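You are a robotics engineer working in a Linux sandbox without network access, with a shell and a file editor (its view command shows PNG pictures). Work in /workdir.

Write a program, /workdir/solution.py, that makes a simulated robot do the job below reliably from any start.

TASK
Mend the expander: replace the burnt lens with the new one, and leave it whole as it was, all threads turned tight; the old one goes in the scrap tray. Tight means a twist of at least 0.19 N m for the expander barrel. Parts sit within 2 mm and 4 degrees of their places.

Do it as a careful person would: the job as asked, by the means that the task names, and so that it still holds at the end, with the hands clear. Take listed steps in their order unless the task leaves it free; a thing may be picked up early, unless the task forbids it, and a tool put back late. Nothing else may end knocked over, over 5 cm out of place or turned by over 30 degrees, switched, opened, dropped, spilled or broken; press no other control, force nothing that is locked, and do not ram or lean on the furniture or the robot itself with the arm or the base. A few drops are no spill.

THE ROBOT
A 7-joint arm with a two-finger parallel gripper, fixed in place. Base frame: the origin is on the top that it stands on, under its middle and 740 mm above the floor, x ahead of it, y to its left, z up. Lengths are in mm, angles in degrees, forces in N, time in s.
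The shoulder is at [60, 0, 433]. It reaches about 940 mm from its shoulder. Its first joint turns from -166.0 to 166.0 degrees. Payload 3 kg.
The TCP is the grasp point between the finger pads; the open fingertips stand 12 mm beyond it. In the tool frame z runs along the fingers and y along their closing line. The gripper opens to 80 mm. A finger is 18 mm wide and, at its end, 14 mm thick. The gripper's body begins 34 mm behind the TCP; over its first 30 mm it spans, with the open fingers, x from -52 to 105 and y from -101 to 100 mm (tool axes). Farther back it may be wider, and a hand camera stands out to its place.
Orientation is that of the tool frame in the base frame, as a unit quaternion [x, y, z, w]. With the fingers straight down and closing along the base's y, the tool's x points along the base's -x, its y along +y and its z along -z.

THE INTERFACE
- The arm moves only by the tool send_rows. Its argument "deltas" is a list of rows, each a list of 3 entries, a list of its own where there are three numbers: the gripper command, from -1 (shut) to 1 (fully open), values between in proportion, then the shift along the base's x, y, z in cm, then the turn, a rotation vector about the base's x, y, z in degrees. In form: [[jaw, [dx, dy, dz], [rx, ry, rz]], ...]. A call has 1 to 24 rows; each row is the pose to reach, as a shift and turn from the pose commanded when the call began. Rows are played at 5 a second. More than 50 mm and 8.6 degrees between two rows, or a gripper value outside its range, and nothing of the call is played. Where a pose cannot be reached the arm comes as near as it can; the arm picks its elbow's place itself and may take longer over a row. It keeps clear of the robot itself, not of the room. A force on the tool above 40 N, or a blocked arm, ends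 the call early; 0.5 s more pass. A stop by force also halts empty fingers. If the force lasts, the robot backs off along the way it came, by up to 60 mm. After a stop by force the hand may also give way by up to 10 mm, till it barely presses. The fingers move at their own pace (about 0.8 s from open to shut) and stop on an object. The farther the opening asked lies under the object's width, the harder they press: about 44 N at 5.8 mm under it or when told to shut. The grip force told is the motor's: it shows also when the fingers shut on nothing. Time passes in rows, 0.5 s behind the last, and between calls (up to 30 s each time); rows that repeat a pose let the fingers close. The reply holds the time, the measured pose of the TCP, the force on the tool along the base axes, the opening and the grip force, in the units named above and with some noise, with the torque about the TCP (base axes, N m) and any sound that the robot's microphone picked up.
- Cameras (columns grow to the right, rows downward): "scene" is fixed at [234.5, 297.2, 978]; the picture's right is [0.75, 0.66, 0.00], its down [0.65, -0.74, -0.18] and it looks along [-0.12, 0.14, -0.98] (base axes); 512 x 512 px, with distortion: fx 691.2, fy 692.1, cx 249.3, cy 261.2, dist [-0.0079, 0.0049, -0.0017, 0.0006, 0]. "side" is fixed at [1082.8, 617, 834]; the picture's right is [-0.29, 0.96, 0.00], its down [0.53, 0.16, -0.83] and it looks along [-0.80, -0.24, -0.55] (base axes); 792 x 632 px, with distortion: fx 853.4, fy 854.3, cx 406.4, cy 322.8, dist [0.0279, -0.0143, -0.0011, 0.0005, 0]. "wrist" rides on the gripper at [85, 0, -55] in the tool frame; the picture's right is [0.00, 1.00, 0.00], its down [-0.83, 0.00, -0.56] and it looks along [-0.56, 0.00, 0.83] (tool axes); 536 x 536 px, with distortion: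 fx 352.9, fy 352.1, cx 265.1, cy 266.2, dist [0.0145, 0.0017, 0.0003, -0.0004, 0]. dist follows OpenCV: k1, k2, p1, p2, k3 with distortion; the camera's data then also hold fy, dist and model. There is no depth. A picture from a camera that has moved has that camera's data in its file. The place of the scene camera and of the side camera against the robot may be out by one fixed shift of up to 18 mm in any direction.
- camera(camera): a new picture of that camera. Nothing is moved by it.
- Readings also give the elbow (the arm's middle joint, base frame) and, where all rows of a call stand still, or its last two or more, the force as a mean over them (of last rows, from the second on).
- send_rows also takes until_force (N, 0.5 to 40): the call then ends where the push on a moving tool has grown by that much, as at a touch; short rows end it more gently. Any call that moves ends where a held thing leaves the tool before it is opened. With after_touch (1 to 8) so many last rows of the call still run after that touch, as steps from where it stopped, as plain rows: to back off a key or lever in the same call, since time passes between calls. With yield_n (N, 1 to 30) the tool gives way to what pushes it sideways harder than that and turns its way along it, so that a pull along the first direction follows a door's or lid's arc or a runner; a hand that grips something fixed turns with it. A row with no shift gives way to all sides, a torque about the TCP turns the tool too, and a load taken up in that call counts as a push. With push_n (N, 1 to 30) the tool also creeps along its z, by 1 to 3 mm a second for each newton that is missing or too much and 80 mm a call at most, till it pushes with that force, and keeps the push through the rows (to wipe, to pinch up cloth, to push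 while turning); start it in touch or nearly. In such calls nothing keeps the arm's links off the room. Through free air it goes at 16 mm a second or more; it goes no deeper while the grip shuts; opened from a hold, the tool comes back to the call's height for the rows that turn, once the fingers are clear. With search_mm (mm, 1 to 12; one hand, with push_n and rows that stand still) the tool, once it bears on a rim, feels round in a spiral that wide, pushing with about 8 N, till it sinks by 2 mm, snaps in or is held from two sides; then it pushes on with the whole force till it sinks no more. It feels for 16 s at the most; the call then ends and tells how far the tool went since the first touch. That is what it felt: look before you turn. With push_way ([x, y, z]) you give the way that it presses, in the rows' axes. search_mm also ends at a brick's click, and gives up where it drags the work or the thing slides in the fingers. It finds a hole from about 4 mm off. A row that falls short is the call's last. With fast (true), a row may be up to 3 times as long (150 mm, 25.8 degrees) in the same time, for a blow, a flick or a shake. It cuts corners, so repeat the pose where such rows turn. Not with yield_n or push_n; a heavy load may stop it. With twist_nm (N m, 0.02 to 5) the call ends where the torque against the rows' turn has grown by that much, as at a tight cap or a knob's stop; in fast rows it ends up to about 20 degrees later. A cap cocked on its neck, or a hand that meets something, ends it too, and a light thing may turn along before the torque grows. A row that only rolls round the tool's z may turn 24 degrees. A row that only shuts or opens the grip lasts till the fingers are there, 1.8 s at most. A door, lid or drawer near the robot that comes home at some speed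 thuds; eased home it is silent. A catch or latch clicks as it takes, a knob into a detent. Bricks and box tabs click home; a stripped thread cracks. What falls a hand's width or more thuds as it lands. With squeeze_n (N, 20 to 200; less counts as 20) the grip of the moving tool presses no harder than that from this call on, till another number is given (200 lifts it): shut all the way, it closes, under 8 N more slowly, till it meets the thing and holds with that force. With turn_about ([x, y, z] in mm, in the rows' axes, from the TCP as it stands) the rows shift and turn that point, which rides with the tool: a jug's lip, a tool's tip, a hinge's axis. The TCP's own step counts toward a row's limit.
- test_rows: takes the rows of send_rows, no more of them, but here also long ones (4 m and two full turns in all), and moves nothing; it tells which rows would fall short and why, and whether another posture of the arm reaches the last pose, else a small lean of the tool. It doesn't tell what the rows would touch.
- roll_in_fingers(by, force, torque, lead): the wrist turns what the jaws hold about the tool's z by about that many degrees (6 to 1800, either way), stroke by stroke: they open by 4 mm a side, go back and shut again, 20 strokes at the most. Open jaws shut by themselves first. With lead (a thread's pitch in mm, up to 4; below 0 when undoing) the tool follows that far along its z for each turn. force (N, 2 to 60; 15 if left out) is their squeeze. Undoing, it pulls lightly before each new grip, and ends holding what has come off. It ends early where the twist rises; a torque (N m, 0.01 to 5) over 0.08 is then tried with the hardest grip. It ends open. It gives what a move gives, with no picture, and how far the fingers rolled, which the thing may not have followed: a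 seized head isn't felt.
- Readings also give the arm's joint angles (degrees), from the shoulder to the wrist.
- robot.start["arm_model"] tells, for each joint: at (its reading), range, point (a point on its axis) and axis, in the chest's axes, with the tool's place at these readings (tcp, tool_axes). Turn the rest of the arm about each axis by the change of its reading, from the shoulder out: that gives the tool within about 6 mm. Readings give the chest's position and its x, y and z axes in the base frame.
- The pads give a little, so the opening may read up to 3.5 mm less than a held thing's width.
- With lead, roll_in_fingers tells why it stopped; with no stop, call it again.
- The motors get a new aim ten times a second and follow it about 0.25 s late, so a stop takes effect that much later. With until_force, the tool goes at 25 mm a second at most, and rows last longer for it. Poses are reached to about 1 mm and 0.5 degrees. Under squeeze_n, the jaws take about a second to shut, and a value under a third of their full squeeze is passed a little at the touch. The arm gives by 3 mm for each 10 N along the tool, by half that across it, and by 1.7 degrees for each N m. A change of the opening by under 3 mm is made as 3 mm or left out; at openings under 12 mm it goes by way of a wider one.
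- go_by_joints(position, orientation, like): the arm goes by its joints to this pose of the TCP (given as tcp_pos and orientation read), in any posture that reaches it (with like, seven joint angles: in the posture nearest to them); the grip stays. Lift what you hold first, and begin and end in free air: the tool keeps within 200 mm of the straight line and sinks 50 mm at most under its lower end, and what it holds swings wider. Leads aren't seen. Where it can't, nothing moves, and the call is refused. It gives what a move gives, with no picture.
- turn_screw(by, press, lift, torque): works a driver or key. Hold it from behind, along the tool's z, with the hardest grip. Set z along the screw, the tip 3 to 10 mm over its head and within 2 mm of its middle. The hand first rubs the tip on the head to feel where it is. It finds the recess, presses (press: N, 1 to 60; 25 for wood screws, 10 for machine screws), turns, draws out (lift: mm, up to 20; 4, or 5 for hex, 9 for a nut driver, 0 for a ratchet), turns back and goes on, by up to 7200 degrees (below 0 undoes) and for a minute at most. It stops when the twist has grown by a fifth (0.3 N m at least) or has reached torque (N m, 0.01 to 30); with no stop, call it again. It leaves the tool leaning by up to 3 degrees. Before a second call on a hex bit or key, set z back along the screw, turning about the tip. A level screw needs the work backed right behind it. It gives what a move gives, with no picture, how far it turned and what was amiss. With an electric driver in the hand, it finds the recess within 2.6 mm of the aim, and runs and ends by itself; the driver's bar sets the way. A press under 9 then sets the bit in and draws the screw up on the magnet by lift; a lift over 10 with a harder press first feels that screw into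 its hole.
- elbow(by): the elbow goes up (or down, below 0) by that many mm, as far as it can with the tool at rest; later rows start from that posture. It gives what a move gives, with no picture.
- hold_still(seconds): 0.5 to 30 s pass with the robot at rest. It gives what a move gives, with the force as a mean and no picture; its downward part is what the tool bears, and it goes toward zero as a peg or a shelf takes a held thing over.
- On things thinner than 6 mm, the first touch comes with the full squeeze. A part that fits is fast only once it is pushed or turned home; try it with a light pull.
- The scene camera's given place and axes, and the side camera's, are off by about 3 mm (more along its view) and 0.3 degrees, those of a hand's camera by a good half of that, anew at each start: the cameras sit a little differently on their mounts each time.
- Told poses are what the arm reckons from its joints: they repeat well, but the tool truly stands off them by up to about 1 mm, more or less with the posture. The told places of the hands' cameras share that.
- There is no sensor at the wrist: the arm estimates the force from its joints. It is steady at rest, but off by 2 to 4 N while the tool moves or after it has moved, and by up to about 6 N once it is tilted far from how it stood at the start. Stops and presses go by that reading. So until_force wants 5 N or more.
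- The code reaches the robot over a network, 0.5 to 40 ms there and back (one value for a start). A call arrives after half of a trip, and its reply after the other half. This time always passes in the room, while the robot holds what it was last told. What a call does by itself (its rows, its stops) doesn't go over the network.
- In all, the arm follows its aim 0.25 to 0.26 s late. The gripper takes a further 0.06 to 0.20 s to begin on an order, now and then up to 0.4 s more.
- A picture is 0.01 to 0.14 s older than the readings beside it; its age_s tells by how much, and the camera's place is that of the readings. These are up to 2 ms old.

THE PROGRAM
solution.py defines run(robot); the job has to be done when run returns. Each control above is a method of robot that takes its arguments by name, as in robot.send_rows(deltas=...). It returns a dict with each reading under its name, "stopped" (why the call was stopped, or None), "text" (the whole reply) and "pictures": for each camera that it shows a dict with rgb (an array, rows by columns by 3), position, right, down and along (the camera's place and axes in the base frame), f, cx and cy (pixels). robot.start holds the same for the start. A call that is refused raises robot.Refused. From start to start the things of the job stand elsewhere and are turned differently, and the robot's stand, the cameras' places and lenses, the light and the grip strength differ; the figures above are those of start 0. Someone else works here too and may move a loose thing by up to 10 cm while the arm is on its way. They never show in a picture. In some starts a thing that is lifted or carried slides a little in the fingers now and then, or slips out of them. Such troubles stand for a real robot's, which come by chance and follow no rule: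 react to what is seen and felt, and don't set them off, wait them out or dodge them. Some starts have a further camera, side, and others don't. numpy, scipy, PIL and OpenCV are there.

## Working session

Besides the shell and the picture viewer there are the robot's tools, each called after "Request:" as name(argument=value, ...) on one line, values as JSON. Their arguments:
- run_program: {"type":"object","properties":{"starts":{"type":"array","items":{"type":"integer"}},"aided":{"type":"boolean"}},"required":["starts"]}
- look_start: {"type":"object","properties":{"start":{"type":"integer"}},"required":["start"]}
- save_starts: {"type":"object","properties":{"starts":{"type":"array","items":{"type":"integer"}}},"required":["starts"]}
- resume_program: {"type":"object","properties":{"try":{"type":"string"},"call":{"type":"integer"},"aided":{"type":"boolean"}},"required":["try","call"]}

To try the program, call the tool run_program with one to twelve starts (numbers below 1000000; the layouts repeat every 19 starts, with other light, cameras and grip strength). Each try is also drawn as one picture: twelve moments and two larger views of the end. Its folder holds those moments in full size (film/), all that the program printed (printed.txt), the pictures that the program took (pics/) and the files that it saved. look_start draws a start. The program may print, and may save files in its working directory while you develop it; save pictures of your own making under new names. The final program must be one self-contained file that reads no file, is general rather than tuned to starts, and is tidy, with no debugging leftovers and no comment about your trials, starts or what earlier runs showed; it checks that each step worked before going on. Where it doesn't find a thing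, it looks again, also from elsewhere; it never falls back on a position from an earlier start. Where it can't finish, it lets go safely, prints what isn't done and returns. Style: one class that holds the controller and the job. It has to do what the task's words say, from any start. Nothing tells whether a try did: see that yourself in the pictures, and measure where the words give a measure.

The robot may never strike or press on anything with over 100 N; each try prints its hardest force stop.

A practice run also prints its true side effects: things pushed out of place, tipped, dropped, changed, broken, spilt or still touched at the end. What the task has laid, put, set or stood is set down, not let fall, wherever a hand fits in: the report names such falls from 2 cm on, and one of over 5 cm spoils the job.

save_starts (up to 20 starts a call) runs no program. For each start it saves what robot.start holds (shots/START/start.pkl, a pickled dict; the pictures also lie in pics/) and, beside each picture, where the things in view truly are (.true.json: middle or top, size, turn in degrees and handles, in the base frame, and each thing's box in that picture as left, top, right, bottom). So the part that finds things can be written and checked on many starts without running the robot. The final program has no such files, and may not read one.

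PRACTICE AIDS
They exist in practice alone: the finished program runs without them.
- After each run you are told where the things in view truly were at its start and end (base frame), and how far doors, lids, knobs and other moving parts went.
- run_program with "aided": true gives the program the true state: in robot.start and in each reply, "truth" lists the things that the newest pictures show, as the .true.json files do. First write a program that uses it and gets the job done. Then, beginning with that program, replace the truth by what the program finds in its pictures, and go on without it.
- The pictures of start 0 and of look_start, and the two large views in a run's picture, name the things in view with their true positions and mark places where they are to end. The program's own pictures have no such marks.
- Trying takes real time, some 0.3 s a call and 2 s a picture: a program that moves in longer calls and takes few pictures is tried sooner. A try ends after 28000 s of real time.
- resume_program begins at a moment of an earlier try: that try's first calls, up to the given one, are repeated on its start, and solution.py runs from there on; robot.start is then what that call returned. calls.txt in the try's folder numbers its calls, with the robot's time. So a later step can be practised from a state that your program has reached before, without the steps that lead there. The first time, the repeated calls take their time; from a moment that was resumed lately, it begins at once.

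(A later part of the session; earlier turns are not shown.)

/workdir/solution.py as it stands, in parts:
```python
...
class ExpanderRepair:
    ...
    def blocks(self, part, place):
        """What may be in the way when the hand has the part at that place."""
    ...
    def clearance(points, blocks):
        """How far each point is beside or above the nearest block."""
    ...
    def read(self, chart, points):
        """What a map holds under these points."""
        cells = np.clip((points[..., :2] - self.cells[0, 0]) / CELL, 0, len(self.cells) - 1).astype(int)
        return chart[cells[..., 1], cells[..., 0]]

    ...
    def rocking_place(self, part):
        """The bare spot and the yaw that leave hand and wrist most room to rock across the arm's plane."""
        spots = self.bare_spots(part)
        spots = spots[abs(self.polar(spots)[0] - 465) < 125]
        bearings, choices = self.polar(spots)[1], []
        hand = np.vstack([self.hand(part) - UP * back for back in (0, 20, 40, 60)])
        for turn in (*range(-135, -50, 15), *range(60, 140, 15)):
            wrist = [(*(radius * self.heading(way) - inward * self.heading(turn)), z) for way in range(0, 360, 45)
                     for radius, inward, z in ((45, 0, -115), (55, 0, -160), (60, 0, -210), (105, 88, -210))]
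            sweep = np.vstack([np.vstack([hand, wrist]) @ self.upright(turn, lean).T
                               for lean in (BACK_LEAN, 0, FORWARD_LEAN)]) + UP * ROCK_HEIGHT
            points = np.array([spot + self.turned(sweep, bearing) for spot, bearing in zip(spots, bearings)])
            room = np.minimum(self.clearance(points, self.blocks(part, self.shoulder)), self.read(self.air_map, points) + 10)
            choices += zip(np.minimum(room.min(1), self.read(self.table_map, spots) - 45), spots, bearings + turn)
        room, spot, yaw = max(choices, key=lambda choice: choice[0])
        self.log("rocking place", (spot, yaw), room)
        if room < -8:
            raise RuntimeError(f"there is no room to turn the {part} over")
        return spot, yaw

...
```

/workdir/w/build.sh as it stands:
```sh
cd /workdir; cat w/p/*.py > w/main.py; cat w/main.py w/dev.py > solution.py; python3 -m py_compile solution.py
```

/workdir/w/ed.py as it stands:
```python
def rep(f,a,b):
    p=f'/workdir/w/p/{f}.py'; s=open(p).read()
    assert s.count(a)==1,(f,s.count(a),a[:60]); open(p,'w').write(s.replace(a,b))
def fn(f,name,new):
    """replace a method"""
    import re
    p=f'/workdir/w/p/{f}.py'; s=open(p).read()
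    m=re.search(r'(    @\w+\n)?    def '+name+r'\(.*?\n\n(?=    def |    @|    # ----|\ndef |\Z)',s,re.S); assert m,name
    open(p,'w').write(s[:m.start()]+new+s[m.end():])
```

```bash
cd /workdir; cat w/p/5move.py w/p/6find.py
```

```text
    # ---- moving ----

    @property
    def tcp(self):
        return np.array(self.now["tcp_pos"], float)

    @property
    def tool(self):
        return Rotation.from_quat(self.now["orientation"]).as_matrix()

    @property
    def yaw(self):
        return np.degrees(np.arctan2(self.tool[0, 1], -self.tool[1, 1]))

    def rows(self, shift, turn, count):
        count = int(np.clip(np.ceil(count), 1, 24))
        return [[self.jaw, (np.multiply(shift, share) / 10).tolist(), np.multiply(turn, share).tolist()]
                for share in np.arange(1, count + 1) / count]

    def note(self, reply):
        """Keep a move's readings, and break off the work at hand if the part has left the fingers."""
        self.now = reply
        if self.held and (reply["width"] < 34 or "left the tool" in (reply["stopped"] or "")):
            part, self.held = self.held, None
            raise InterruptedError(f"the {part} has slipped out of the fingers")

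    def send(self, shift=(0, 0, 0), turn=(0, 0, 0), count=1, **options):
        """Shift and turn the hand in so many even rows. Returns whether the move ended early."""
        self.note(self.robot.send_rows(deltas=self.rows(shift, turn, count), **options))
        return bool(self.now["stopped"]) or "out of reach" in self.now["text"]

    def reaches(self, place):
        """Whether the hand can go straight there without the arm meeting itself."""
        rows = self.rows(place - self.tcp, (0, 0, 0), np.linalg.norm(place - self.tcp) / 15)
        return "every row is in reach" in self.robot.test_rows(deltas=rows)["text"]

    def move(self, place, yaw, step=25.0, lean=0.0, **options):
        """Go straight to a near pose."""
        shift = place - self.tcp
        turn = Rotation.from_matrix(self.upright(yaw, lean) @ self.tool.T).as_rotvec(degrees=True)
        return self.send(shift, turn, max(np.linalg.norm(shift) / step, np.linalg.norm(turn) / 8), **options)

    def roll(self, yaw, step=20.0, **options):
        """Roll the hand about its own axis to that yaw."""
        angle = self.wrap(yaw - self.yaw)
        return self.send(turn=-angle * self.tool[:, 2], count=abs(angle) / step, **options)

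    def set_jaws(self, width, **options):
        self.jaw = width / 40 - 1
        self.send(count=2, **options)

    def rise(self, height):
        """Lift the hand straight up, rolling it where joint 7 runs out. A part that is held back is set down again."""
        start = self.tcp
        for _ in range(3):
            way = height - self.tcp[2]
            if way < 3 or not self.send(way * UP, count=way / 20):
                return
            if self.now["stopped"]:
                break
            self.roll(self.yaw + 25 * np.sign(self.now["joint angles"][6] - self.limits[6].mean()))
        if self.held and self.touch(start - 6 * UP, self.yaw):
            self.release()
        raise InterruptedError("the hand was held back on its way up")

    def swing(self, angles, splits=2):
        """Go by the joints to these angles; a way that is refused is tried again in halves."""
        tcp, tool, _, _ = self.forward(angles[None])
        try:
            self.note(self.robot.go_by_joints(position=tcp[0].tolist(), like=angles.tolist(),
                                              orientation=Rotation.from_matrix(tool[0]).as_quat().tolist()))
        except self.robot.Refused:
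            if not splits:
                raise
            self.swing((angles + self.now["joint angles"]) / 2, splits - 1)
            self.swing(angles, splits - 1)
        if self.now["stopped"]:
            raise InterruptedError("the arm met something on its way")

    def travel(self, place, yaw, lean=0.0):
        """Go through free air. The wrist changes sides in stages, turned so that the hand does not swing out left."""
        start, origin, goal = np.array(self.now["joint angles"]), self.tcp, self.posture(place, yaw, lean)
        stages = abs(goal[4] - start[4]) // (31 if self.held else 55) + 1
        for share in np.arange(1, stages) / stages:
            angles = start + share * (goal - start)
            swerve = self.polar(self.forward(angles[None])[0][0])[1] - self.polar(origin + share * (place - origin))[1]
            angles[0] -= max(swerve, 0)
            self.swing(angles)
        self.swing(goal)

    def hover(self, part, place, yaw):
        """Lift the hand over everything on the table and take it above the place."""
        height = max(TRAVEL_HEIGHT, self.top(part, place)[2] + LOOK_HEIGHT)
        if self.held:
            height = max(TRAVEL_HEIGHT, CARRY_HEIGHT - self.hang[2])
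        self.rise(height)
        if self.tcp[2] > CLEAR_HEIGHT - 20:
            self.overlook(self.polar(place)[1])
        self.travel(np.r_[place[:2], height], yaw)

    def station(self, part, place, aside):
        """Take the hand above the place, at a yaw at which it can come down there. Returns the yaw."""
        for _ in range(8):
            yaw, known, _ = self.stance(part, place, aside)
            if known < 0:
                break
            grip = place + self.turned(np.array([aside, 0, PARTS[part]["grip"]]), yaw)
            with suppress(self.robot.Refused):
                self.hover(part, np.r_[grip[:2], place[2]], yaw)
                if self.reaches(grip - 3 * UP):
                    return yaw
            self.cramped.append((place, yaw))
        raise InterruptedError(f"the hand has no room for the {part}")

    def overlook(self, bearing):
        """Take the hand high up, with its camera looking down on the table at that bearing."""
        self.travel(np.r_[self.shoulder + 380 * self.heading(bearing), SURVEY_HEIGHT], bearing + 180, lean=20)

    def touch(self, place, yaw, lean=0.0):
        """Come down gently to a little under the place. Returns whether something was met."""
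        if self.tcp[2] > place[2] + 12 and self.move(place + 11 * UP, yaw, step=5, lean=lean, until_force=8):
            return True
        return self.move(place - 3.5 * UP, yaw, step=1.2, lean=lean, until_force=6)

    # ---- keeping track of things ----

    def seat(self, part):
        unwound = PITCH * np.clip(THREAD_TURN - self.wound, 0, THREAD_TURN) / 360 if part == BARREL else 0
        return np.r_[self.axis, PARTS[part]["seat"] + unwound]

    def in_tray(self, place):
        return self.apart(place, self.tray) < 50

    def grounded(self, place):
        """That place on the table, or on the tray's floor."""
        return np.r_[place[:2], TRAY_FLOOR * self.in_tray(place)]

    def missing(self):
        return set(PARTS).difference(self.stacked, [self.held], self.places)

    def unclaimed(self, part, place):
        """Whether something seen at that place can be the part rather than another known thing."""
        others = [self.axis] + [stand for other, stand in self.places.items() if other != part]
        return all(self.apart(place, other) > 35 for other in others) and self.read(self.table_map, place) > -25

    def look(self):
        """Take a picture from the wrist and note where it shows the loose things now."""
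        view = self.tinted(self.robot.camera(camera="wrist")["pictures"]["wrist"])
        self.seen, self.moved = set(), False
        tray = self.spot_tray(view)
        if tray is not None and self.apart(tray, self.tray) < 150:
            self.moved, self.tray = self.apart(tray, self.tray) > 12, tray
        for part, known in self.places.items():
            found = [place for _, place in self.spot([view], part, known[2])
                     if self.apart(place, known) < 125 and self.unclaimed(part, place)]
            if found:
                place = min(found, key=lambda place: self.apart(place, known))
                moved = self.apart(place, known) > 12
                self.places[part] = self.grounded(place) if moved else place
                self.seen.add(part)
                self.moved |= moved
        return view

    def sweep(self):
        """Yield a growing list of views from high up, spreading out from where the scene camera looks."""
        scene = self.robot.start["pictures"]["scene"]
        aim = np.array(scene["position"]) - np.array(scene["along"]) * scene["position"][2] / scene["along"][2]
        pictures = []
        if self.tcp[2] < CLEAR_HEIGHT - 20:
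            self.rise(TRAVEL_HEIGHT)
            self.overlook(self.polar(self.tcp)[1])
        for turns in ((-22, 0, 22), (33, -33), (-11, 11)):
            for turn in turns:
                with suppress(self.robot.Refused):
                    self.overlook(np.clip(self.polar(aim)[1] + turn, -150, 150))
                pictures.append(self.robot.camera(camera="wrist")["pictures"]["wrist"])
            if self.table_colour is None:
                middles = [picture["rgb"][40:330, 140:400] for picture in pictures]
                self.table_colour = np.median(middles, (0, 1, 2)).astype(np.float32)
            yield [self.tinted(picture) for picture in pictures]

    def look_round(self, place):
        """Views of a place, with room for a barrel on it, from as far round as the hand can turn."""
        (low, high), top = self.stroke(place), self.top(BARREL, place)
        middle, views = (low + high) / 2, []
        with suppress(self.robot.Refused):
            self.hover(BARREL, place, middle)
        for yaw, height in ((middle, 75), (low, LOOK_HEIGHT), (middle, LOOK_HEIGHT), (high, LOOK_HEIGHT)):
            self.move(top + UP * height, yaw)
            views.append(self.look())
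        return views

    def survey(self):
        """Find the expander, the new lens, the tray and the bare table, and how the camera sits on its mount."""
        for views in self.sweep():
            barrels, lenses = self.spot(views, BARREL, PARTS[BARREL]["seat"], 0.42), self.spot(views, NEW, 0)
            trays = [tray for tray in map(self.spot_tray, views) if tray is not None]
            if barrels and lenses and trays:
                self.axis, self.places[NEW], self.tray = barrels[0][1][:2], lenses[0][1], trays[-1]
                self.map_table(views)
                seat = self.seat(BARREL)
                place, share, mount = self.fit(self.look_round(seat), BARREL, seat, mount_play=3)
                self.log("calibrated", place[:2], share, mount)
                if share > 0.55:
                    self.axis, self.mount = place[:2], mount
                    return
        raise RuntimeError("the expander, the new lens and the tray were not all found")

    def map_table(self, views):
        """Chart the table; the things that are tracked by name count as bare table."""
        bare, floor = np.any([self.plain_ground(view) for view in views], 0)
        ground = np.dstack([self.cells, np.zeros(bare.shape)])
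        tracked = [(*self.axis, 0, 0, 0, 95, 100), (*self.places[NEW][:2], 0, 0, 0, 45, 100),
                   (*self.tray, 55, 55, 15, 100)]
        bare |= self.clearance(ground, tracked) < 0
        labels = cv2.connectedComponents(bare.astype(np.uint8))[1]
        bare = labels == labels.flat[self.apart(self.cells, self.axis).argmin()]
        self.table_map = self.depth(bare)
        self.air_map = self.depth(bare | floor | (self.clearance(ground, ROBOT_BLOCKS) < 30))

    def identify(self, views):
        """Enter the missing parts that the views show standing on the table."""
        finds = [(votes, part, place) for part in self.missing() for votes, place in self.spot(views, part, 0)]
        for _, part, place in sorted(finds, key=lambda find: -find[0]):
            if part in self.missing() and self.unclaimed(part, place):
                self.places[part] = self.grounded(place)
                self.fallen |= {part} - {BURNT, BARREL}
                self.log("identified", part, place)

    def search(self):
        """Look for the missing parts from high up."""
        for views in self.sweep():
            self.identify(views)
            if not self.missing():
                return

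    def present(self, view, part):
        """Whether the view shows the part's colour in the expander, at about its height."""
        return self.slide(view, part, self.seat(part), 10) is not None

    def seated(self, view, part):
        """Whether the view shows the part square in its seat with nothing on top of it."""
        if part == BARREL:
            return self.present(view, part)
        place, share, _ = self.fit([view], part, self.seat(part))
        self.log("seated", part, place[:2] - self.axis, share)
        return share > 0.55 and self.apart(place, self.axis) < 3

    def take_stock(self):
        """After a mishap: free the hand, see what is in the expander and search for the rest."""
        if not self.held:
            self.release()
        self.rise(TRAVEL_HEIGHT)
        self.identify([self.look()])
        if self.held:
            self.park()
        views = self.look_round(self.seat(BARREL))
        order = [NEW if BURNT in self.places or NEW in self.stacked else BURNT] + WHOLE[1:]
        self.stacked = list(takewhile(lambda part: part not in self.places, order))
        while self.stacked and not any(self.present(view, self.stacked[-1]) for view in views):
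            self.stacked.pop()
        askew = self.stacked and not any(self.seated(view, self.stacked[-1]) for view in views)
        for view in views:
            self.identify([view])
        if self.missing() and not askew:
            self.search()
        self.log("stock", self.stacked, self.places)
        if askew:
            self.square()
            raise InterruptedError("the parts in the expander lay askew")
        if self.missing() & set(WHOLE):
            raise InterruptedError("not found standing upright: " + ", ".join(sorted(self.missing())))
```

```bash
cd /workdir; cat w/p/7job.py
```

```text
    # ---- handling ----

    def grip(self, part):
        """Shut the fingers. Returns whether they have the part between them."""
        self.set_jaws(0, squeeze_n=SQUEEZE)
        return -4 < self.now["width"] - 2 * PARTS[part]["radius"] < 1.5

    def release(self):
        self.held = None
        if self.jaw == -1:
            self.set_jaws(np.clip(self.now["width"] + 12, 50, 80))

    def take(self, part, hang):
        self.held, self.hang = part, hang
        self.places.pop(part, None)
        self.stacked = [other for other in self.stacked if other != part]

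    def check_hold(self):
        """See how far the held part has slid in the fingers."""
        slide = self.slide(self.look(), self.held, self.tcp + self.turned(self.hang, self.yaw),
                           self.top(self.held, self.hang)[2] + FINGERTIP)
        self.log("hold", self.held, slide, self.hang)
        if slide is not None and slide > 1.5:
            self.hang = self.hang - UP * slide

    def pick(self, part):
        """Look at a part from above and from close by, and take hold of it."""
        aside = self.aside(part)
        self.set_jaws(self.opening(part))
        for _ in range(4):
            place = self.places.get(part, self.seat(part))
            yaw = self.station(part, place, aside)
            self.look()
            if self.moved:
                continue
            if part in self.places and part not in self.seen:
                break
            place = self.places.get(part, place)
            self.move(self.top(part, place) + UP * LOOK_HEIGHT, yaw, until_force=10)
            found, share, _ = self.fit([self.look()], part, place)
            self.log("inspect", part, place, found - place, share)
            if share < 0.45 or self.moved:
                continue
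            place = found if part in self.places else place
            grip = place + self.turned(np.array([aside, 0, PARTS[part]["grip"]]), yaw)
            if self.move(grip + 5 * UP, yaw, step=5, until_force=8) or self.move(grip, yaw, step=2, until_force=8):
                continue
            if self.grip(part):
                self.yaws[part] = yaw
                self.take(part, self.turned(place - self.tcp, -yaw) * [1, 0, 1])
                return
            self.set_jaws(self.opening(part))
        self.places.pop(part, None)
        raise InterruptedError(f"the {part} could not be taken where it was")

    def fetch(self, part):
        """Take hold of a part, after parking elsewhere a neighbour that leaves the hand no room at it."""
        place = self.places.get(part, self.seat(part))
        nearness = {other: PARTS[other]["height"] - self.apart(place, stand) for other, stand in self.places.items()
                    if other != part and not self.in_tray(stand) and self.apart(place, stand) < 130}
        if nearness and self.stance(part, place, self.aside(part))[1] < 2:
            self.pick(max(nearness, key=nearness.get))
            self.park()
        if part in self.fallen and part in self.places:
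            self.examine(part)
        self.pick(part)

    def square(self):
        """Pinch the parts in the expander at each joint from two sides, so that they drop into one another."""
        lowest, highest = self.stacked[0], self.stacked[-1]
        least = max(self.seat(lowest)[2] + PARTS[lowest]["grip"], self.top(highest, self.seat(highest))[2] - 26)
        aside = self.aside(lowest)
        for _ in range(2):
            self.set_jaws(self.opening(lowest) + 10)
            yaw = self.station(lowest, self.seat(lowest), aside)
            for height in sorted({max(least, self.seat(part)[2] + FINGERTIP + 1) for part in self.stacked}):
                if not self.move(np.r_[self.axis + aside * self.heading(yaw), height], yaw, step=5, until_force=8):
                    self.grip(lowest)
                    self.set_jaws(self.opening(lowest) + 10)
            self.yaws[lowest] = yaw + 90

    def carry(self, target):
        """Take the held part above the place that target() gives. Returns that place and the yaw."""
        for _ in range(4):
            place = target()
            yaw = self.yaws[self.held] = self.station(self.held, place, -self.hang[0])
            self.check_hold()
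            if not self.moved:
                break
        return place, yaw

    def gap(self, place):
        """How far the held part's foot is above that place."""
        return self.tcp[2] + self.hang[2] - place[2]

    def lower(self, place, yaw):
        """Bring the held part's foot down on that place, or till it meets something."""
        self.touch(place - self.turned(self.hang, yaw), yaw)
        if self.gap(place) > 1.5:
            self.check_hold()
        self.log("lowered", self.held, place, self.gap(place))

    def set_down(self, target):
        """Stand the held part at the place that target() gives, and see that it stands."""
        part = self.held
        for _ in range(3):
            place, yaw = self.carry(target)
            place = self.grounded(self.tray if self.in_tray(place) else place)
            self.lower(place, yaw)
            if self.gap(place) < 8:
                break
            self.table_map[self.apart(self.cells, place) < 30] = 0
        self.release()
        self.places[part] = place
        self.rise(TRAVEL_HEIGHT)
        self.look()
        if part not in self.seen:
            del self.places[part]
            raise InterruptedError(f"the {part} does not stand where it was put")

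    def park(self):
        self.set_down(lambda: self.parking(self.held))

    def insert(self):
        """Set the held part into the expander, working it past the rims that stop it short."""
        part = self.held
        seat, yaw = self.carry(lambda: self.seat(part))
        over_ring = [self.top(RING, self.seat(RING)) - 5 * UP] if part == BARREL else []
        for place in over_ring + [seat]:
            self.lower(place, yaw)
            if self.gap(place) > 1.5:
                self.send(count=8, push_n=10)
                self.log("pressed", self.gap(place))
            if self.gap(place) > 2.5:
                self.send(count=4, push_n=10, search_mm=3)
                self.log("searched", self.gap(place))
            if self.gap(place) > 2.5:
                raise InterruptedError(f"the {part} did not go in")
        self.release()
        self.stacked.append(part)
        self.move(self.top(part, seat) + UP * LOOK_HEIGHT, yaw)
        if not self.seated(self.look(), part):
            raise InterruptedError(f"the {part} does not sit in its place")

    # ---- parts that have fallen ----

    def examine(self, part):
        """Find a fallen part's true height from all round, and feel whether its spigot stands up over its body."""
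        views = self.look_round(self.places[part])
        place, share, _ = self.fit(views, part, self.places[part], height_play=10)
        self.log("examined", part, place, share)
        if share < 0.45:
            del self.places[part]
            raise InterruptedError(f"the {part} does not stand flat")
        self.places[part] = place
        self.set_jaws(self.opening(part))
        yaw = self.station(part, place, 0)
        if self.move(self.top(part, place) + UP * (FINGERTIP + 2.5), yaw, step=5, until_force=8):
            raise InterruptedError(f"the hand met something over the {part}")
        self.set_jaws(0, squeeze_n=SQUEEZE)
        spigot_up = 25 < self.now["width"] < 37
        self.log("felt", self.now["width"])
        self.set_jaws(self.opening(part))
        if spigot_up:
            self.turn_over(part, place + UP * PARTS[part]["spigot"], yaw)
            raise InterruptedError(f"the {part} stood upside down")
        self.move(place + UP * TRAVEL_HEIGHT, yaw)
        self.look()
        if self.moved:
            raise InterruptedError(f"the {part} was not where the fingers felt for it")
        self.fallen.remove(part)

    def clasp(self, part, tcp, yaw, lean):
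        """Take hold of the part that lies between the open fingers, with the TCP at that point."""
        self.places.pop(part, None)
        self.move(tcp, yaw, step=3, lean=lean, until_force=15)
        if self.tcp[2] > tcp[2] + 3 or not self.grip(part):
            raise InterruptedError(f"the {part} could not be gripped to turn it over")
        self.take(part, -UP * ROCK_HEIGHT)

    def rest(self, tcp, yaw, lean):
        """Let the held part down on the table, where the TCP will be at that point, and open the fingers."""
        self.touch(tcp, yaw, lean)
        self.log("rested", self.tcp - tcp)
        if self.tcp[2] > tcp[2] + 17:
            raise InterruptedError(f"the {self.held} did not come down on the table")
        self.release()

    def turn_over(self, part, place, yaw):
        """Take a part that stands upside down to where there is room, and rock it on its side and then on its foot."""
        spot, across = self.rocking_place(part)
        flat, on_side = UP * ROCK_HEIGHT, UP * PARTS[part]["radius"]
        # the second quarter turn grips it as far from its foot as the first does from its top
        onward = spot + self.turned(np.array([2 * ROCK_HEIGHT - PARTS[part]["height"], 0, 0]), across)
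        self.clasp(part, place + flat - 2 * UP, yaw, 0)
        self.hover(part, spot, across)
        self.rest(spot + flat - 2 * UP, across, 0)
        try:
            for start, end, lean in ((spot + flat, spot + on_side, FORWARD_LEAN),
                                     (onward + on_side, onward + flat, FORWARD_LEAN - 10)):
                self.clasp(part, start, across, BACK_LEAN)
                self.rise(32)
                self.move(self.tcp, across, lean=lean)
                self.rest(end, across, lean)
        finally:
            self.rise(TRAVEL_HEIGHT)
            self.move(self.tcp, across)
            self.identify([self.look()])
            self.rise(CLEAR_HEIGHT)

    # ---- the barrel's thread ----

    def straddle(self):
        """Bring the open fingers down round the barrel. Returns the yaws between which they can turn it."""
        low, high = self.stroke(self.seat(BARREL))
        self.set_jaws(self.opening(BARREL))
        self.hover(BARREL, self.seat(BARREL), (low + high) / 2)
        if self.move(self.seat(BARREL) + UP * PARTS[BARREL]["grip"], self.yaw, step=5, until_force=8):
            raise InterruptedError("the hand met something over the barrel")
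        return low, high

    def turn_barrel(self, first, last, **options):
        """Grip the barrel anew at the first yaw and turn it to the last. Returns whether that ended early."""
        self.release()
        self.roll(first)
        self.move(self.seat(BARREL) + UP * PARTS[BARREL]["grip"], first)
        if not self.grip(BARREL):
            raise InterruptedError("the barrel could not be gripped")
        if self.wound == 0:
            self.send(-1.5 * UP)
        self.stroke_start = self.tcp, self.yaw
        stopped = self.roll(last, **options)
        self.wound -= self.wrap(self.yaw - self.stroke_start[1])
        return stopped

    def unscrew(self):
        """Undo the barrel to the last part of its thread. The hand, shut on it, goes round the true axis."""
        low, high = self.straddle()
        centres = []
        for _ in range(60):
            if self.wound <= high - low:
                return
            if not self.turn_barrel(low, high):
                start, yaw = self.stroke_start
                spin = np.exp(1j * np.radians(self.yaw - yaw))
                centres.append((complex(*self.tcp[:2]) - spin * complex(*start[:2])) / (1 - spin))
                centre = np.mean(centres[len(centres) // 2:])
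                self.axis = np.array([centre.real, centre.imag])
        raise RuntimeError("the barrel does not turn")

    def follows(self, place):
        """Whether the hand gets up to that place with a light pull."""
        return not self.send(place - self.tcp, count=5, until_force=9) and self.tcp[2] > place[2] - 3

    def take_off(self):
        """From a fresh posture, go on undoing the barrel in short strokes till it follows a light pull."""
        self.release()
        low, high = self.straddle()
        last = (low + high) / 2
        first = max(low, last - 60)
        for _ in range(30):
            if self.wound <= 0:
                # at the very start of its thread the barrel comes free only after it has gone in a little
                self.wound = 0
                self.turn_barrel(first + 20, first)
            self.turn_barrel(first, last)
            start = self.tcp
            if self.wound <= 0 and any(self.follows(start + 7 * UP) for _ in range(2)):
                self.log("pull", self.wound, self.tcp[2] - start[2], self.axis)
                self.wound = 0
                self.take(BARREL, UP * (self.seat(BARREL)[2] - start[2]))
                return
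        raise RuntimeError("the barrel did not come off")

    def wrench(self, first):
        """Turn the barrel slowly to its stop, lean on it and let go. Returns whether it stood a firm twist."""
        self.turn_barrel(first, first - 45, step=4, twist_nm=FIRM_TWIST)
        start = self.yaw
        self.roll(start - 6, step=1.5)
        self.wound += self.wrap(start - self.yaw)
        loaded = self.now["wrist_torque"][2]
        self.release()
        self.log("twist", self.wound, loaded, self.now["wrist_torque"][2])
        return self.wound > THREAD_TURN + 3 and loaded - self.now["wrist_torque"][2] > 0.8 * FIRM_TWIST

    def tighten(self):
        """Screw the barrel on, quickly at first, till it has gone all the way and stands a firm twist."""
        low, high = self.straddle()
        for _ in range(60):
            left = THREAD_TURN - 30 - self.wound
            if left < 10:
                break
            self.turn_barrel(high, max(low, high - left), step=15, twist_nm=FIRM_TWIST)
        self.tight = left < 10 and any(self.wrench(high - 4 * (attempt % 4)) for attempt in range(12))
        if not self.tight:
            self.unscrew()
            self.take_off()
            raise InterruptedError("the barrel did not go home")
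        self.rise(TRAVEL_HEIGHT)
        if not self.seated(self.look(), BARREL):
            raise InterruptedError("the barrel does not sit in its place")
        self.overlook(self.polar(self.axis)[1])
        self.look()

    # ---- the job ----

    def scrapped(self):
        return BURNT in self.places and self.in_tray(self.places[BURNT])

    def step(self):
        """Do the next thing that the job needs. Returns False when there is none."""
        opening = BURNT in self.stacked
        if opening and BARREL in self.stacked:
            self.unscrew()
            self.take_off()
            self.park()
        elif opening and self.stacked[1:]:
            self.fetch(self.stacked[-1])
            self.park()
        elif opening or BURNT in self.places and not self.scrapped():
            self.fetch(BURNT)
            self.set_down(lambda: self.grounded(self.tray))
        elif self.stacked != WHOLE:
            self.fetch(WHOLE[len(self.stacked)])
            self.insert()
        elif not self.tight:
            self.tighten()
        else:
            return False
        return True

    def mend(self):
        """Work through the job, taking stock after each mishap, unless the same one keeps coming back."""
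        prepare, mishaps = self.survey, []
        while True:
            try:
                prepare()
                prepare = self.take_stock
                while self.step():
                    pass
                return
            except (InterruptedError, self.robot.Refused) as mishap:
                mishaps.append(str(mishap))
                if mishaps.count(str(mishap)) > 3:
                    raise
                print(f"Taking stock: {mishap}.")
                self.log("MISHAP", mishap)

    def withdraw(self):
        """Set down what is held, at a free spot or else straight below, and lift the open hand clear."""
        for move in (lambda: self.held and self.park(),
                     lambda: self.held and self.touch(np.r_[self.tcp[:2], -self.hang[2]], self.yaw),
                     self.release, lambda: self.rise(TRAVEL_HEIGHT + 30)):
            try:
                move()
            except Exception as error:
                print(f"While withdrawing: {error}.")

    def run(self):
        try:
            self.move(np.r_[self.tcp[:2], CLEAR_HEIGHT], self.yaw)
            self.mend()
        except Exception as error:
            print(f"Stopped: {error}.")
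            self.log(traceback.format_exc())
            self.withdraw()
        goals = {"the burnt lens is not in the scrap tray": self.scrapped(),
                 "the new lens is not fitted": NEW in self.stacked,
                 "the expander is not whole": self.stacked[1:] == WHOLE[1:],
                 "the barrel has not been tightened": self.tight}
        undone = [goal for goal, reached in goals.items() if not reached]
        print("Not done: " + "; ".join(undone) + "." if undone else "The expander is mended.")


def run(robot):
    ExpanderRepair(robot).run()
```

```bash
cd /workdir; cat w/flip2.py; cat w/dev.py; cat w/lg.sh; awk 'length>120{print FILENAME": "FNR": "length}' w/p/*.py
```

```text
import random
NM = {'spacer': 'spacer tube', 'output lens': 'output lens', 'pressure ring': 'pressure ring', 'burnt lens': 'burnt lens', 'barrel': 'expander barrel', 'new lens': 'new lens'}
_fetch = ExpanderRepair.fetch; TODO = random.sample([NEW, SPACER, OUTPUT, RING], 2)
def fetch(e, part):
    if part in TODO and part in e.places and BURNT not in e.stacked:
        TODO.remove(part); e.set_jaws(e.opening(part)); e.station(part, e.places[part], 0); e.look(); place = e.places[part]
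        yaw = e.station(part, place, 0); e.fallen.add(part); e.turn_over(part, place, yaw)
        t = e.robot.truth[NM[part]]
        raise InterruptedError(f'HARNESS {part} {t["tilt"]}')
    _fetch(e, part)
ExpanderRepair.fetch = fetch


# ---- dev ----
import pickle, time, traceback
np.set_printoptions(precision=2, suppress=True, linewidth=220)
class Proxy:
    def __init__(s, robot):
        s.r = robot; s.start = robot.start; s.Refused = robot.Refused; s.n = 0; s.t0 = time.time(); s.pics = []; s.f = open('trace.txt', 'w'); s.truth = {}; s.path = []; s.last = robot.start
        for t in robot.start.get('truth', []) or []: s.truth[t['name']] = t
    def __getattr__(s, name):
        def call(**kw):
            s.n += 1
            try: rep = getattr(s.r, name)(**kw)
            except s.Refused as e:
                print(s.n, name, 'REFUSED', e, file=s.f); raise
            opt = {k: v for k, v in kw.items() if k not in ('deltas', 'position', 'orientation', 'like')}
            if 'deltas' in kw: opt['rows'] = (len(kw['deltas']), round(kw['deltas'][-1][0], 2), np.round(np.array(kw['deltas'][-1][1]) * 10, 1).tolist(), np.round(kw['deltas'][-1][2], 1).tolist())
            if name == 'camera':
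                s.pics.append((s.n, rep, s.last))
                ch = []
                for t in rep.get('truth', []) or []:
                    o = s.truth.get(t['name']); s.truth[t['name']] = t
                    if 'centre' in t and (o is None or o['centre'] != t['centre'] or o['tilt'] != t['tilt']): ch.append((t['name'], t['centre'], t['tilt']))
                print(s.n, 'camera', ch, file=s.f)
            elif 'tcp_pos' in rep:
                m = Rotation.from_quat(rep['orientation']).as_matrix()
                extra = [l for l in rep['text'].split('\n') if not l.startswith(('stop', 'hardest')) and l.split(':')[0] not in ('mean force', 'time_s', 'tcp_pos', 'orientation', 'contact_force', 'wrist_torque', 'width', 'finger_force', 'joint angles', 'elbow', "joints allow a turn about the tool's z of", 'taken', 'chest position', 'chest axes')]
                line = f"{s.n} {name[:4]} {opt} R{time.time()-s.t0:.0f} t{rep['time_s']} p{rep['tcp_pos']} yaw {np.degrees(np.arctan2(m[0,1],-m[1,1])):.1f} tilt {np.degrees(np.arccos(min(1,-m[2,2]))):.1f} F{rep['contact_force']} T{rep['wrist_torque']} w{rep['width']} {rep['finger_force']} q{[int(v) for v in rep['joint angles']]} {rep['stopped'] or ''} {extra or ''}"
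                print(line, file=s.f)
                if any('first touch' not in l for l in extra) or (rep['stopped'] and 'asked' not in rep['stopped']): print('  !', s.n, name[:4], round(rep['tcp_pos'][2]), (rep['stopped'] or '').replace('stopped in ', '')[:45], str(extra)[-70:])
                s.path.append((s.n, name, s.last['joint angles'], rep['joint angles'], rep['width'])); s.last = rep
            else: print(s.n, name, opt, rep['text'], file=s.f)
            s.f.flush()
            return rep
        return call
_run = run
def _log(self, *a):
    a = [round(float(v), 2) if isinstance(v, (float, np.floating)) else v for v in a]
    print('  #', *a, file=self.robot.f)
    if a[0] == 'MISHAP': pickle.dump({k: v for k, v in self.__dict__.items() if k not in ('robot', 'now', 'cells')}, open('state%d.pkl' % self.robot.n, 'wb'))
ExpanderRepair.log = _log
def run(robot):
    p = Proxy(robot)
    try: _run(p)
    except Exception: print(traceback.format_exc()[-300:]); print(traceback.format_exc(), file=p.f); p.camera(camera='wrist'); p.hold_still(seconds=2); p.camera(camera='wrist')
    finally:
        p.f.close(); pickle.dump(dict(pics=[(n, {k: v for k, v in r.items() if k != 'pictures'}, {c: {k: v for k, v in q.items() if k != 'rgb'} for c, q in r['pictures'].items()}, l) for n, r, l in p.pics], path=p.path, truth=p.truth), open('log.pkl', 'wb'))
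# lg.sh RUN : log lines
awk '/^[0-9]+ /{n=$1} /^  #/ && !/centre|pull|stroke/{print n, $0}' /workdir/runs/$1/trace.txt | sed -E 's/ +/ /g; s/; the commanded.*//' | cut -c1-${2:-130}
w/p/4room.py: 100: 125
```

```bash
cd /workdir/w; python3 - <<'E'
from ed import *
rep('4room','''            room = np.minimum(self.clearance(points, self.blocks(part, self.shoulder)), self.read(self.air_map, points) + 10)
            choices += zip(np.minimum(room.min(1), self.read(self.table_map, spots) - 45), spots, bearings + turn)
''','''            known, unknown = self.clearance(points, self.blocks(part, self.shoulder)), self.read(self.air_map, points)
            room = np.min([known.min(1), unknown.min(1) + 10, self.read(self.table_map, spots) - 45], 0)
            choices += zip(room, spots, bearings + turn)
''')
E
cd ..; sh w/build.sh; cat w/flip2.py >> solution.py; python3 -m py_compile solution.py; awk 'length>120{print FILENAME": "FNR": "length}' w/p/*.py
```

```text
(no output)
```

Request:
run_program(starts=[188,189,190,191,192,193,194,195,196,197,198,199], aided=true)

```text
start 188: the program ran to its end; ended at 1006 s after 601 calls; force stops 0; side effects: none; picture: runs/072_start188/film.png
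truly, at the start (base frame, mm): new lens middle [186.0, -254.0, 9.0], turned 31.0 degrees; output lens middle [97.0, -280.0, 83.0], turned -90.0 degrees; pressure ring middle [97.0, -280.0, 95.0], turned -90.0 degrees; expander barrel middle [97.0, -280.0, 69.0], turned -90.0 degrees; exp scrap top [101.0, -466.0, 4.0], turned -60.0 degrees; scrap tray middle [101.0, -466.0, 13.0], turned -60.0 degrees; guard roof middle [62.0, -670.0, 16.0], turned -90.0 degrees; slotted post middle [207.0, -635.0, 55.0], turned -92.0 degrees
truly, at the end (base frame, mm): new lens middle [97.0, -280.0, 46.0], turned 11.0 degrees; output lens middle [97.0, -281.0, 83.0], turned -120.0 degrees; pressure ring middle [97.0, -280.0, 95.0], turned -99.0 degrees; expander barrel middle [97.0, -280.0, 69.0], turned -54.0 degrees; burnt lens middle [101.0, -468.0, 13.0], turned -117.0 degrees; exp scrap top [101.0, -466.0, 4.0], turned -60.0 degrees; scrap tray middle [101.0, -466.0, 13.0], turned -60.0 degrees; slotted post middle [207.0, -635.0, 55.0], turned -92.0 degrees
Taking stock: HARNESS new lens 180.
Taking stock: the new lens stood upside down.
Taking stock: HARNESS spacer 180.
Taking stock: the spacer stood upside down.
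The expander is mended.

start 189: the program ran to its end; ended at 1032 s after 624 calls; force stops 0; side effects: none; picture: runs/072_start189/film.png
truly, at the start (base frame, mm): new lens middle [273.0, -64.0, 9.0], turned -81.0 degrees; output lens middle [280.0, 97.0, 83.0], turned 0.0 degrees; pressure ring middle [280.0, 97.0, 95.0], turned 0.0 degrees; expander barrel middle [280.0, 97.0, 69.0], turned 0.0 degrees; exp scrap top [478.0, 146.0, 4.0], turned -116.0 degrees; scrap tray middle [478.0, 146.0, 13.0], turned -116.0 degrees; slotted post middle [635.0, 207.0, 55.0], turned -2.0 degrees; guard roof middle [670.0, 62.0, 16.0], turned 0.0 degrees; expander leaflet middle [209.0, 384.0, 133.0], turned 12.0 degrees; beam dump middle [725.0, 207.0, 18.0], turned 0.0 degrees
truly, at the end (base frame, mm): new lens middle [280.0, 97.0, 46.0], turned -73.0 degrees; output lens middle [280.0, 97.0, 83.0], turned -31.0 degrees; pressure ring middle [280.0, 97.0, 95.0], turned -29.0 degrees; expander barrel middle [280.0, 97.0, 69.0], turned 14.0 degrees; burnt lens middle [480.0, 145.0, 13.0], turned 0.0 degrees; exp scrap top [478.0, 146.0, 4.0], turned -116.0 degrees; scrap tray middle [478.0, 146.0, 13.0], turned -116.0 degrees; slotted post middle [635.0, 207.0, 55.0], turned -2.0 degrees; expander leaflet middle [209.0, 384.0, 133.0], turned 12.0 degrees
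Taking stock: HARNESS spacer 180.
Taking stock: the spacer was not where the fingers felt for it.
Taking stock: the spacer stood upside down.
Taking stock: HARNESS pressure ring 180.
Taking stock: the pressure ring stood upside down.
The expander is mended.

start 190: the program ran to its end; ended at 1006 s after 593 calls; force stops 0; side effects: none; picture: runs/072_start190/film.png
truly, at the start (base frame, mm): new lens middle [234.0, 335.0, 9.0], turned 35.0 degrees; output lens middle [94.0, 302.0, 83.0], turned 45.0 degrees; pressure ring middle [94.0, 302.0, 95.0], turned 45.0 degrees; expander barrel middle [94.0, 302.0, 69.0], turned 45.0 degrees; exp scrap top [122.0, 473.0, 4.0], turned 52.0 degrees; scrap tray middle [122.0, 473.0, 13.0], turned 52.0 degrees; slotted post middle [267.0, 631.0, 55.0], turned 43.0 degrees; guard roof middle [394.0, 553.0, 16.0], turned 45.0 degrees; expander leaflet middle [-66.0, 603.0, 133.0], turned 42.0 degrees; beam dump middle [331.0, 694.0, 18.0], turned 45.0 degrees
truly, at the end (base frame, mm): new lens middle [94.0, 302.0, 46.0], turned 135.0 degrees; output lens middle [93.0, 302.0, 83.0], turned 127.0 degrees; pressure ring middle [93.0, 301.0, 95.0], turned 40.0 degrees; expander barrel middle [94.0, 302.0, 69.0], turned 40.0 degrees; burnt lens middle [122.0, 472.0, 13.0], turned -123.0 degrees; exp scrap top [122.0, 473.0, 4.0], turned 52.0 degrees; scrap tray middle [122.0, 473.0, 13.0], turned 52.0 degrees; expander leaflet middle [-66.0, 603.0, 133.0], turned 42.0 degrees
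Taking stock: HARNESS spacer 180.
Taking stock: the spacer stood upside down.
Taking stock: HARNESS pressure ring 0.
Taking stock: the pressure ring stood upside down.
The expander is mended.

start 191: the program ran to its end; ended at 992 s after 601 calls; force stops 1, the hardest at 40 N; side effects: none; picture: runs/072_start191/film.png
truly, at the start (base frame, mm): new lens middle [30.0, -475.0, 9.0], turned 64.0 degrees; output lens middle [97.0, -280.0, 83.0], turned -90.0 degrees; pressure ring middle [97.0, -280.0, 95.0], turned -90.0 degrees; expander barrel middle [97.0, -280.0, 69.0], turned -90.0 degrees; exp scrap top [163.0, -451.0, 4.0], turned -103.0 degrees; expander leaflet middle [396.0, -194.0, 133.0], turned -93.0 degrees; scrap tray middle [163.0, -451.0, 13.0], turned -103.0 degrees
truly, at the end (base frame, mm): new lens middle [97.0, -280.0, 46.0], turned 93.0 degrees; output lens middle [97.0, -280.0, 83.0], turned 132.0 degrees; pressure ring middle [97.0, -280.0, 95.0], turned -93.0 degrees; expander barrel middle [97.0, -280.0, 69.0], turned -93.0 degrees; burnt lens middle [162.0, -451.0, 13.0], turned 174.0 degrees; exp scrap top [163.0, -451.0, 4.0], turned -103.0 degrees; scrap tray middle [163.0, -451.0, 13.0], turned -103.0 degrees; slotted post middle [207.0, -635.0, 55.0], turned -92.0 degrees
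Taking stock: HARNESS new lens 180.
Taking stock: the new lens stood upside down.
Taking stock: HARNESS output lens 180.
Taking stock: the output lens stood upside down.
  ! 531 send 92 row 10: the force on the tool passed its limi []
The expander is mended.

start 192: the program ran to its end; ended at 441 s after 282 calls; force stops 0; side effects: none; picture: runs/072_start192/film.png
truly, at the start (base frame, mm): new lens middle [262.0, -25.0, 9.0], turned 94.0 degrees; output lens middle [280.0, 47.0, 83.0], turned 0.0 degrees; pressure ring middle [280.0, 47.0, 95.0], turned 0.0 degrees; expander barrel middle [280.0, 47.0, 69.0], turned 0.0 degrees; exp scrap top [495.0, 92.0, 4.0], turned -2.0 degrees; expander leaflet middle [165.0, 327.0, 133.0], turned -12.0 degrees
truly, at the end (base frame, mm): new lens middle [262.0, -25.0, 9.0], turned 94.0 degrees; output lens middle [390.0, 90.0, 9.0], turned -18.0 degrees; pressure ring middle [290.0, -130.0, 8.0], turned -9.0 degrees; expander barrel middle [380.0, -41.0, 39.0], turned 16.0 degrees; burnt lens middle [495.0, 91.0, 13.0], turned -56.0 degrees; exp scrap top [495.0, 92.0, 4.0], turned -2.0 degrees; scrap tray middle [495.0, 92.0, 13.0], turned -2.0 degrees; guard roof middle [670.0, 12.0, 16.0], turned 0.0 degrees; slotted post middle [635.0, 157.0, 55.0], turned -2.0 degrees; beam dump middle [725.0, 157.0, 18.0], turned 0.0 degrees; expander leaflet middle [165.0, 327.0, 133.0], turned -12.0 degrees
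Taking stock: the hand has no room for the new lens.
Taking stock: the hand has no room for the new lens.
Taking stock: the hand has no room for the new lens.
Stopped: the hand has no room for the new lens.
Not done: the new lens is not fitted; the expander is not whole; the barrel has not been tightened.

start 193: the program ran to its end; ended at 939 s after 595 calls; force stops 0; side effects: none; picture: runs/072_start193/film.png
truly, at the start (base frame, mm): new lens middle [297.0, -6.0, 9.0], turned 123.0 degrees; output lens middle [280.0, 147.0, 83.0], turned 0.0 degrees; pressure ring middle [280.0, 147.0, 95.0], turned 0.0 degrees; expander barrel middle [280.0, 147.0, 69.0], turned 0.0 degrees; exp scrap top [411.0, 175.0, 4.0], turned -78.0 degrees; expander leaflet middle [303.0, 429.0, 133.0], turned 12.0 degrees; slotted post middle [635.0, 257.0, 55.0], turned -2.0 degrees; scrap tray middle [411.0, 175.0, 13.0], turned -78.0 degrees
truly, at the end (base frame, mm): new lens middle [280.0, 147.0, 46.0], turned -45.0 degrees; output lens middle [279.0, 147.0, 83.0], turned -155.0 degrees; pressure ring middle [279.0, 147.0, 95.0], turned -29.0 degrees; expander barrel middle [280.0, 147.0, 69.0], turned -176.0 degrees; burnt lens middle [413.0, 175.0, 13.0], turned -69.0 degrees; exp scrap top [411.0, 175.0, 4.0], turned -78.0 degrees; expander leaflet middle [303.0, 429.0, 133.0], turned 12.0 degrees; scrap tray middle [411.0, 175.0, 13.0], turned -78.0 degrees; slotted post middle [635.0, 257.0, 55.0], turned -2.0 degrees
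Taking stock: the new lens could not be gripped to turn it over.
Taking stock: the new lens was not where the fingers felt for it.
  ! 334 send 99 row 5: the held thing left the tool; the comm []
Taking stock: the spacer has slipped out of the fingers.
  ! 404 go_b 141 the held thing left the tool; the commanded p ['heard: thud']
Taking stock: the output lens has slipped out of the fingers.
The expander is mended.

start 194: the program ran to its end; ended at 1172 s after 696 calls; force stops 0; side effects: none; picture: runs/072_start194/film.png
truly, at the start (base frame, mm): new lens middle [180.0, -280.0, 9.0], turned 153.0 degrees; output lens middle [97.0, -280.0, 83.0], turned -90.0 degrees; pressure ring middle [97.0, -280.0, 95.0], turned -90.0 degrees; expander barrel middle [97.0, -280.0, 69.0], turned -90.0 degrees; exp scrap top [175.0, -489.0, 4.0], turned -88.0 degrees; scrap tray middle [175.0, -489.0, 13.0], turned -88.0 degrees; slotted post middle [207.0, -635.0, 55.0], turned -92.0 degrees; guard roof middle [62.0, -670.0, 16.0], turned -90.0 degrees; expander leaflet middle [364.0, -250.0, 133.0], turned -95.0 degrees; beam dump middle [207.0, -725.0, 18.0], turned -90.0 degrees
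truly, at the end (base frame, mm): new lens middle [97.0, -280.0, 46.0], turned 176.0 degrees; output lens middle [98.0, -281.0, 83.0], turned 132.0 degrees; pressure ring middle [97.0, -281.0, 95.0], turned -97.0 degrees; expander barrel middle [97.0, -280.0, 69.0], turned -56.0 degrees; burnt lens middle [173.0, -490.0, 13.0], turned -145.0 degrees; exp scrap top [175.0, -489.0, 4.0], turned -88.0 degrees; scrap tray middle [175.0, -489.0, 13.0], turned -88.0 degrees; expander leaflet middle [364.0, -250.0, 133.0], turned -95.0 degrees; slotted post middle [207.0, -635.0, 55.0], turned -92.0 degrees
Taking stock: HARNESS new lens 180.
Taking stock: the new lens stood upside down.
Taking stock: HARNESS spacer 180.
Taking stock: the spacer stood upside down.
  ! 454 go_b 153 the held thing left the tool; the commanded p ['heard: thud']
Taking stock: the spacer has slipped out of the fingers.
Taking stock: the spacer stood upside down.
The expander is mended.

start 195: the program ran to its end; ended at 1050 s after 656 calls; force stops 0; side effects: none; picture: runs/072_start195/film.png
truly, at the start (base frame, mm): new lens middle [64.0, 331.0, 9.0], turned -2.0 degrees; output lens middle [129.0, 267.0, 83.0], turned 45.0 degrees; pressure ring middle [129.0, 267.0, 95.0], turned 45.0 degrees; expander barrel middle [129.0, 267.0, 69.0], turned 45.0 degrees; exp scrap top [282.0, 204.0, 4.0], turned -112.0 degrees; scrap tray middle [282.0, 204.0, 13.0], turned -112.0 degrees
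truly, at the end (base frame, mm): new lens middle [130.0, 267.0, 46.0], turned 112.0 degrees; output lens middle [130.0, 266.0, 83.0], turned 138.0 degrees; pressure ring middle [130.0, 266.0, 95.0], turned 18.0 degrees; expander barrel middle [129.0, 267.0, 69.0], turned 20.0 degrees; burnt lens middle [282.0, 207.0, 13.0], turned 66.0 degrees; exp scrap top [282.0, 204.0, 4.0], turned -112.0 degrees; expander leaflet middle [-78.0, 443.0, 133.0], turned 54.0 degrees; slotted post middle [303.0, 595.0, 55.0], turned 43.0 degrees; scrap tray middle [282.0, 204.0, 13.0], turned -112.0 degrees
Taking stock: HARNESS spacer 180.
Taking stock: the spacer stood upside down.
Taking stock: HARNESS output lens 180.
Taking stock: the output lens stood upside down.
The expander is mended.

start 196: the program ran to its end; ended at 865 s after 536 calls; force stops 0; side effects: none; picture: runs/072_start196/film.png
truly, at the start (base frame, mm): new lens middle [3.0, -293.0, 9.0], turned 114.0 degrees; output lens middle [97.0, -280.0, 83.0], turned -90.0 degrees; pressure ring middle [97.0, -280.0, 95.0], turned -90.0 degrees; expander barrel middle [97.0, -280.0, 69.0], turned -90.0 degrees; exp scrap top [118.0, -437.0, 4.0], turned 117.0 degrees
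truly, at the end (base frame, mm): new lens middle [96.0, -280.0, 46.0], turned 113.0 degrees; output lens middle [97.0, -281.0, 83.0], turned 111.0 degrees; pressure ring middle [97.0, -281.0, 95.0], turned -107.0 degrees; expander barrel middle [97.0, -280.0, 69.0], turned -77.0 degrees; burnt lens middle [118.0, -439.0, 13.0], turned -117.0 degrees; exp scrap top [118.0, -437.0, 4.0], turned 117.0 degrees; scrap tray middle [118.0, -437.0, 13.0], turned 117.0 degrees; expander leaflet middle [384.0, -355.0, 133.0], turned -93.0 degrees; slotted post middle [207.0, -635.0, 55.0], turned -92.0 degrees
  ! 97 go_b 140 the held thing left the tool; the commanded p ['heard: thud']
Taking stock: the pressure ring has slipped out of the fingers.
Taking stock: HARNESS output lens 180.
Taking stock: the output lens stood upside down.
Taking stock: HARNESS pressure ring 0.
The expander is mended.

start 197: the program ran to its end; ended at 728 s after 454 calls; force stops 1, the hardest at 40 N; side effects: none; picture: runs/072_start197/film.png
truly, at the start (base frame, mm): new lens middle [347.0, -17.0, 9.0], turned 150.0 degrees; output lens middle [280.0, 97.0, 83.0], turned 0.0 degrees; pressure ring middle [280.0, 97.0, 95.0], turned 0.0 degrees; expander barrel middle [280.0, 97.0, 69.0], turned 0.0 degrees; exp scrap top [419.0, 124.0, 4.0], turned 118.0 degrees
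truly, at the end (base frame, mm): new lens middle [280.0, 97.0, 46.0], turned -28.0 degrees; spacer tube middle [320.0, -106.0, 21.0], turned 2.0 degrees; output lens middle [490.0, 199.0, 9.0], turned -142.0 degrees; pressure ring middle [330.0, 200.0, 8.0], turned -96.0 degrees; expander barrel middle [471.0, 21.0, 39.0], turned -41.0 degrees; burnt lens middle [421.0, 129.0, 13.0], turned -42.0 degrees; exp scrap top [419.0, 129.0, 4.0], turned 118.0 degrees; expander leaflet middle [304.0, 388.0, 133.0], turned 1.0 degrees
Taking stock: HARNESS new lens 180.
  ! 260 send 20 row 12: the force on the tool passed its limi []
Taking stock: the new lens stood upside down.
  ! 335 send 98 row 5: the held thing left the tool; the comm []
Taking stock: the spacer has slipped out of the fingers.
Taking stock: not found standing upright: spacer.
Taking stock: not found standing upright: spacer.
Taking stock: not found standing upright: spacer.
Stopped: not found standing upright: spacer.
Not done: the expander is not whole; the barrel has not been tightened.

start 198: the program ran to its end; ended at 1059 s after 635 calls; force stops 0; side effects: none; picture: runs/072_start198/film.png
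truly, at the start (base frame, mm): new lens middle [270.0, 280.0, 9.0], turned 39.0 degrees; output lens middle [94.0, 302.0, 83.0], turned 45.0 degrees; pressure ring middle [94.0, 302.0, 95.0], turned 45.0 degrees; expander barrel middle [94.0, 302.0, 69.0], turned 45.0 degrees; exp scrap top [240.0, 414.0, 4.0], turned 160.0 degrees; scrap tray middle [240.0, 414.0, 13.0], turned 160.0 degrees
truly, at the end (base frame, mm): new lens middle [94.0, 302.0, 46.0], turned 92.0 degrees; spacer tube middle [93.0, 302.0, 65.0], turned 39.0 degrees; output lens middle [93.0, 302.0, 83.0], turned -28.0 degrees; pressure ring middle [92.0, 302.0, 95.0], turned 129.0 degrees; expander barrel middle [212.0, 250.0, 39.0], turned -138.0 degrees; burnt lens middle [241.0, 415.0, 13.0], turned -14.0 degrees; exp scrap top [240.0, 414.0, 4.0], turned 160.0 degrees; scrap tray middle [240.0, 414.0, 13.0], turned 160.0 degrees; expander leaflet middle [-78.0, 431.0, 133.0], turned 55.0 degrees; guard roof middle [394.0, 553.0, 16.0], turned 45.0 degrees; slotted post middle [267.0, 631.0, 55.0], turned 43.0 degrees
  ! 79 go_b 180 the held thing left the tool; the commanded p ['heard: thud']
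Taking stock: the barrel has slipped out of the fingers.
  ! 148 send 146 row 4: the held thing left the tool; the comm []
Taking stock: the spacer has slipped out of the fingers.
  ! 293 send 17 row 5: the arm was blocked (forearm on someth ['the forearm leant on something, up to 18 N']
  ! 294 send 17  ['the forearm leant on something, up to 23 N']
  ! 295 send 31  ['the forearm leant on something, up to 22 N']
Taking stock: HARNESS output lens 180.
Taking stock: the output lens stood upside down.
  ! 436 send 29 row 5: the arm was blocked (forearm on someth ['the forearm leant on something, up to 47 N']
Taking stock: the pressure ring could not be gripped to turn it over.
Taking stock: the barrel did not go in.
Taking stock: the barrel did not go in.
Taking stock: the barrel did not go in.
Stopped: the barrel did not go in.
Not done: the expander is not whole; the barrel has not been tightened.

start 199: the program ran to its end; ended at 923 s after 581 calls; force stops 0; side effects: none; picture: runs/072_start199/film.png
truly, at the start (base frame, mm): new lens middle [261.0, 327.0, 9.0], turned 105.0 degrees; output lens middle [94.0, 302.0, 83.0], turned 45.0 degrees; pressure ring middle [94.0, 302.0, 95.0], turned 45.0 degrees; expander barrel middle [94.0, 302.0, 69.0], turned 45.0 degrees; exp scrap top [178.0, 454.0, 4.0], turned 27.0 degrees; expander leaflet middle [-140.0, 460.0, 133.0], turned 42.0 degrees; scrap tray middle [178.0, 454.0, 13.0], turned 27.0 degrees; slotted post middle [267.0, 631.0, 55.0], turned 43.0 degrees
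truly, at the end (base frame, mm): new lens middle [94.0, 302.0, 46.0], turned 139.0 degrees; spacer tube middle [94.0, 303.0, 65.0], turned 80.0 degrees; output lens middle [94.0, 302.0, 83.0], turned 1.0 degrees; pressure ring middle [214.0, 281.0, 8.0], turned 104.0 degrees; expander barrel middle [311.0, 360.0, 39.0], turned 8.0 degrees; burnt lens middle [179.0, 456.0, 13.0], turned 36.0 degrees; exp scrap top [178.0, 454.0, 4.0], turned 27.0 degrees; scrap tray middle [178.0, 454.0, 13.0], turned 27.0 degrees; guard roof middle [394.0, 553.0, 16.0], turned 45.0 degrees; slotted post middle [267.0, 631.0, 55.0], turned 43.0 degrees; expander leaflet middle [-140.0, 460.0, 133.0], turned 42.0 degrees
Taking stock: HARNESS output lens 180.
Taking stock: the output lens stood upside down.
  ! 357 send 99 row 5: the held thing left the tool; the comm []
Taking stock: the output lens has slipped out of the fingers.
Taking stock: the pressure ring could not be gripped to turn it over.
Taking stock: the pressure ring could not be taken where it was.
Taking stock: the pressure ring could not be taken where it was.
Taking stock: the pressure ring could not be taken where it was.
Stopped: the pressure ring could not be taken where it was.
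Not done: the expander is not whole; the barrel has not been tightened.
```

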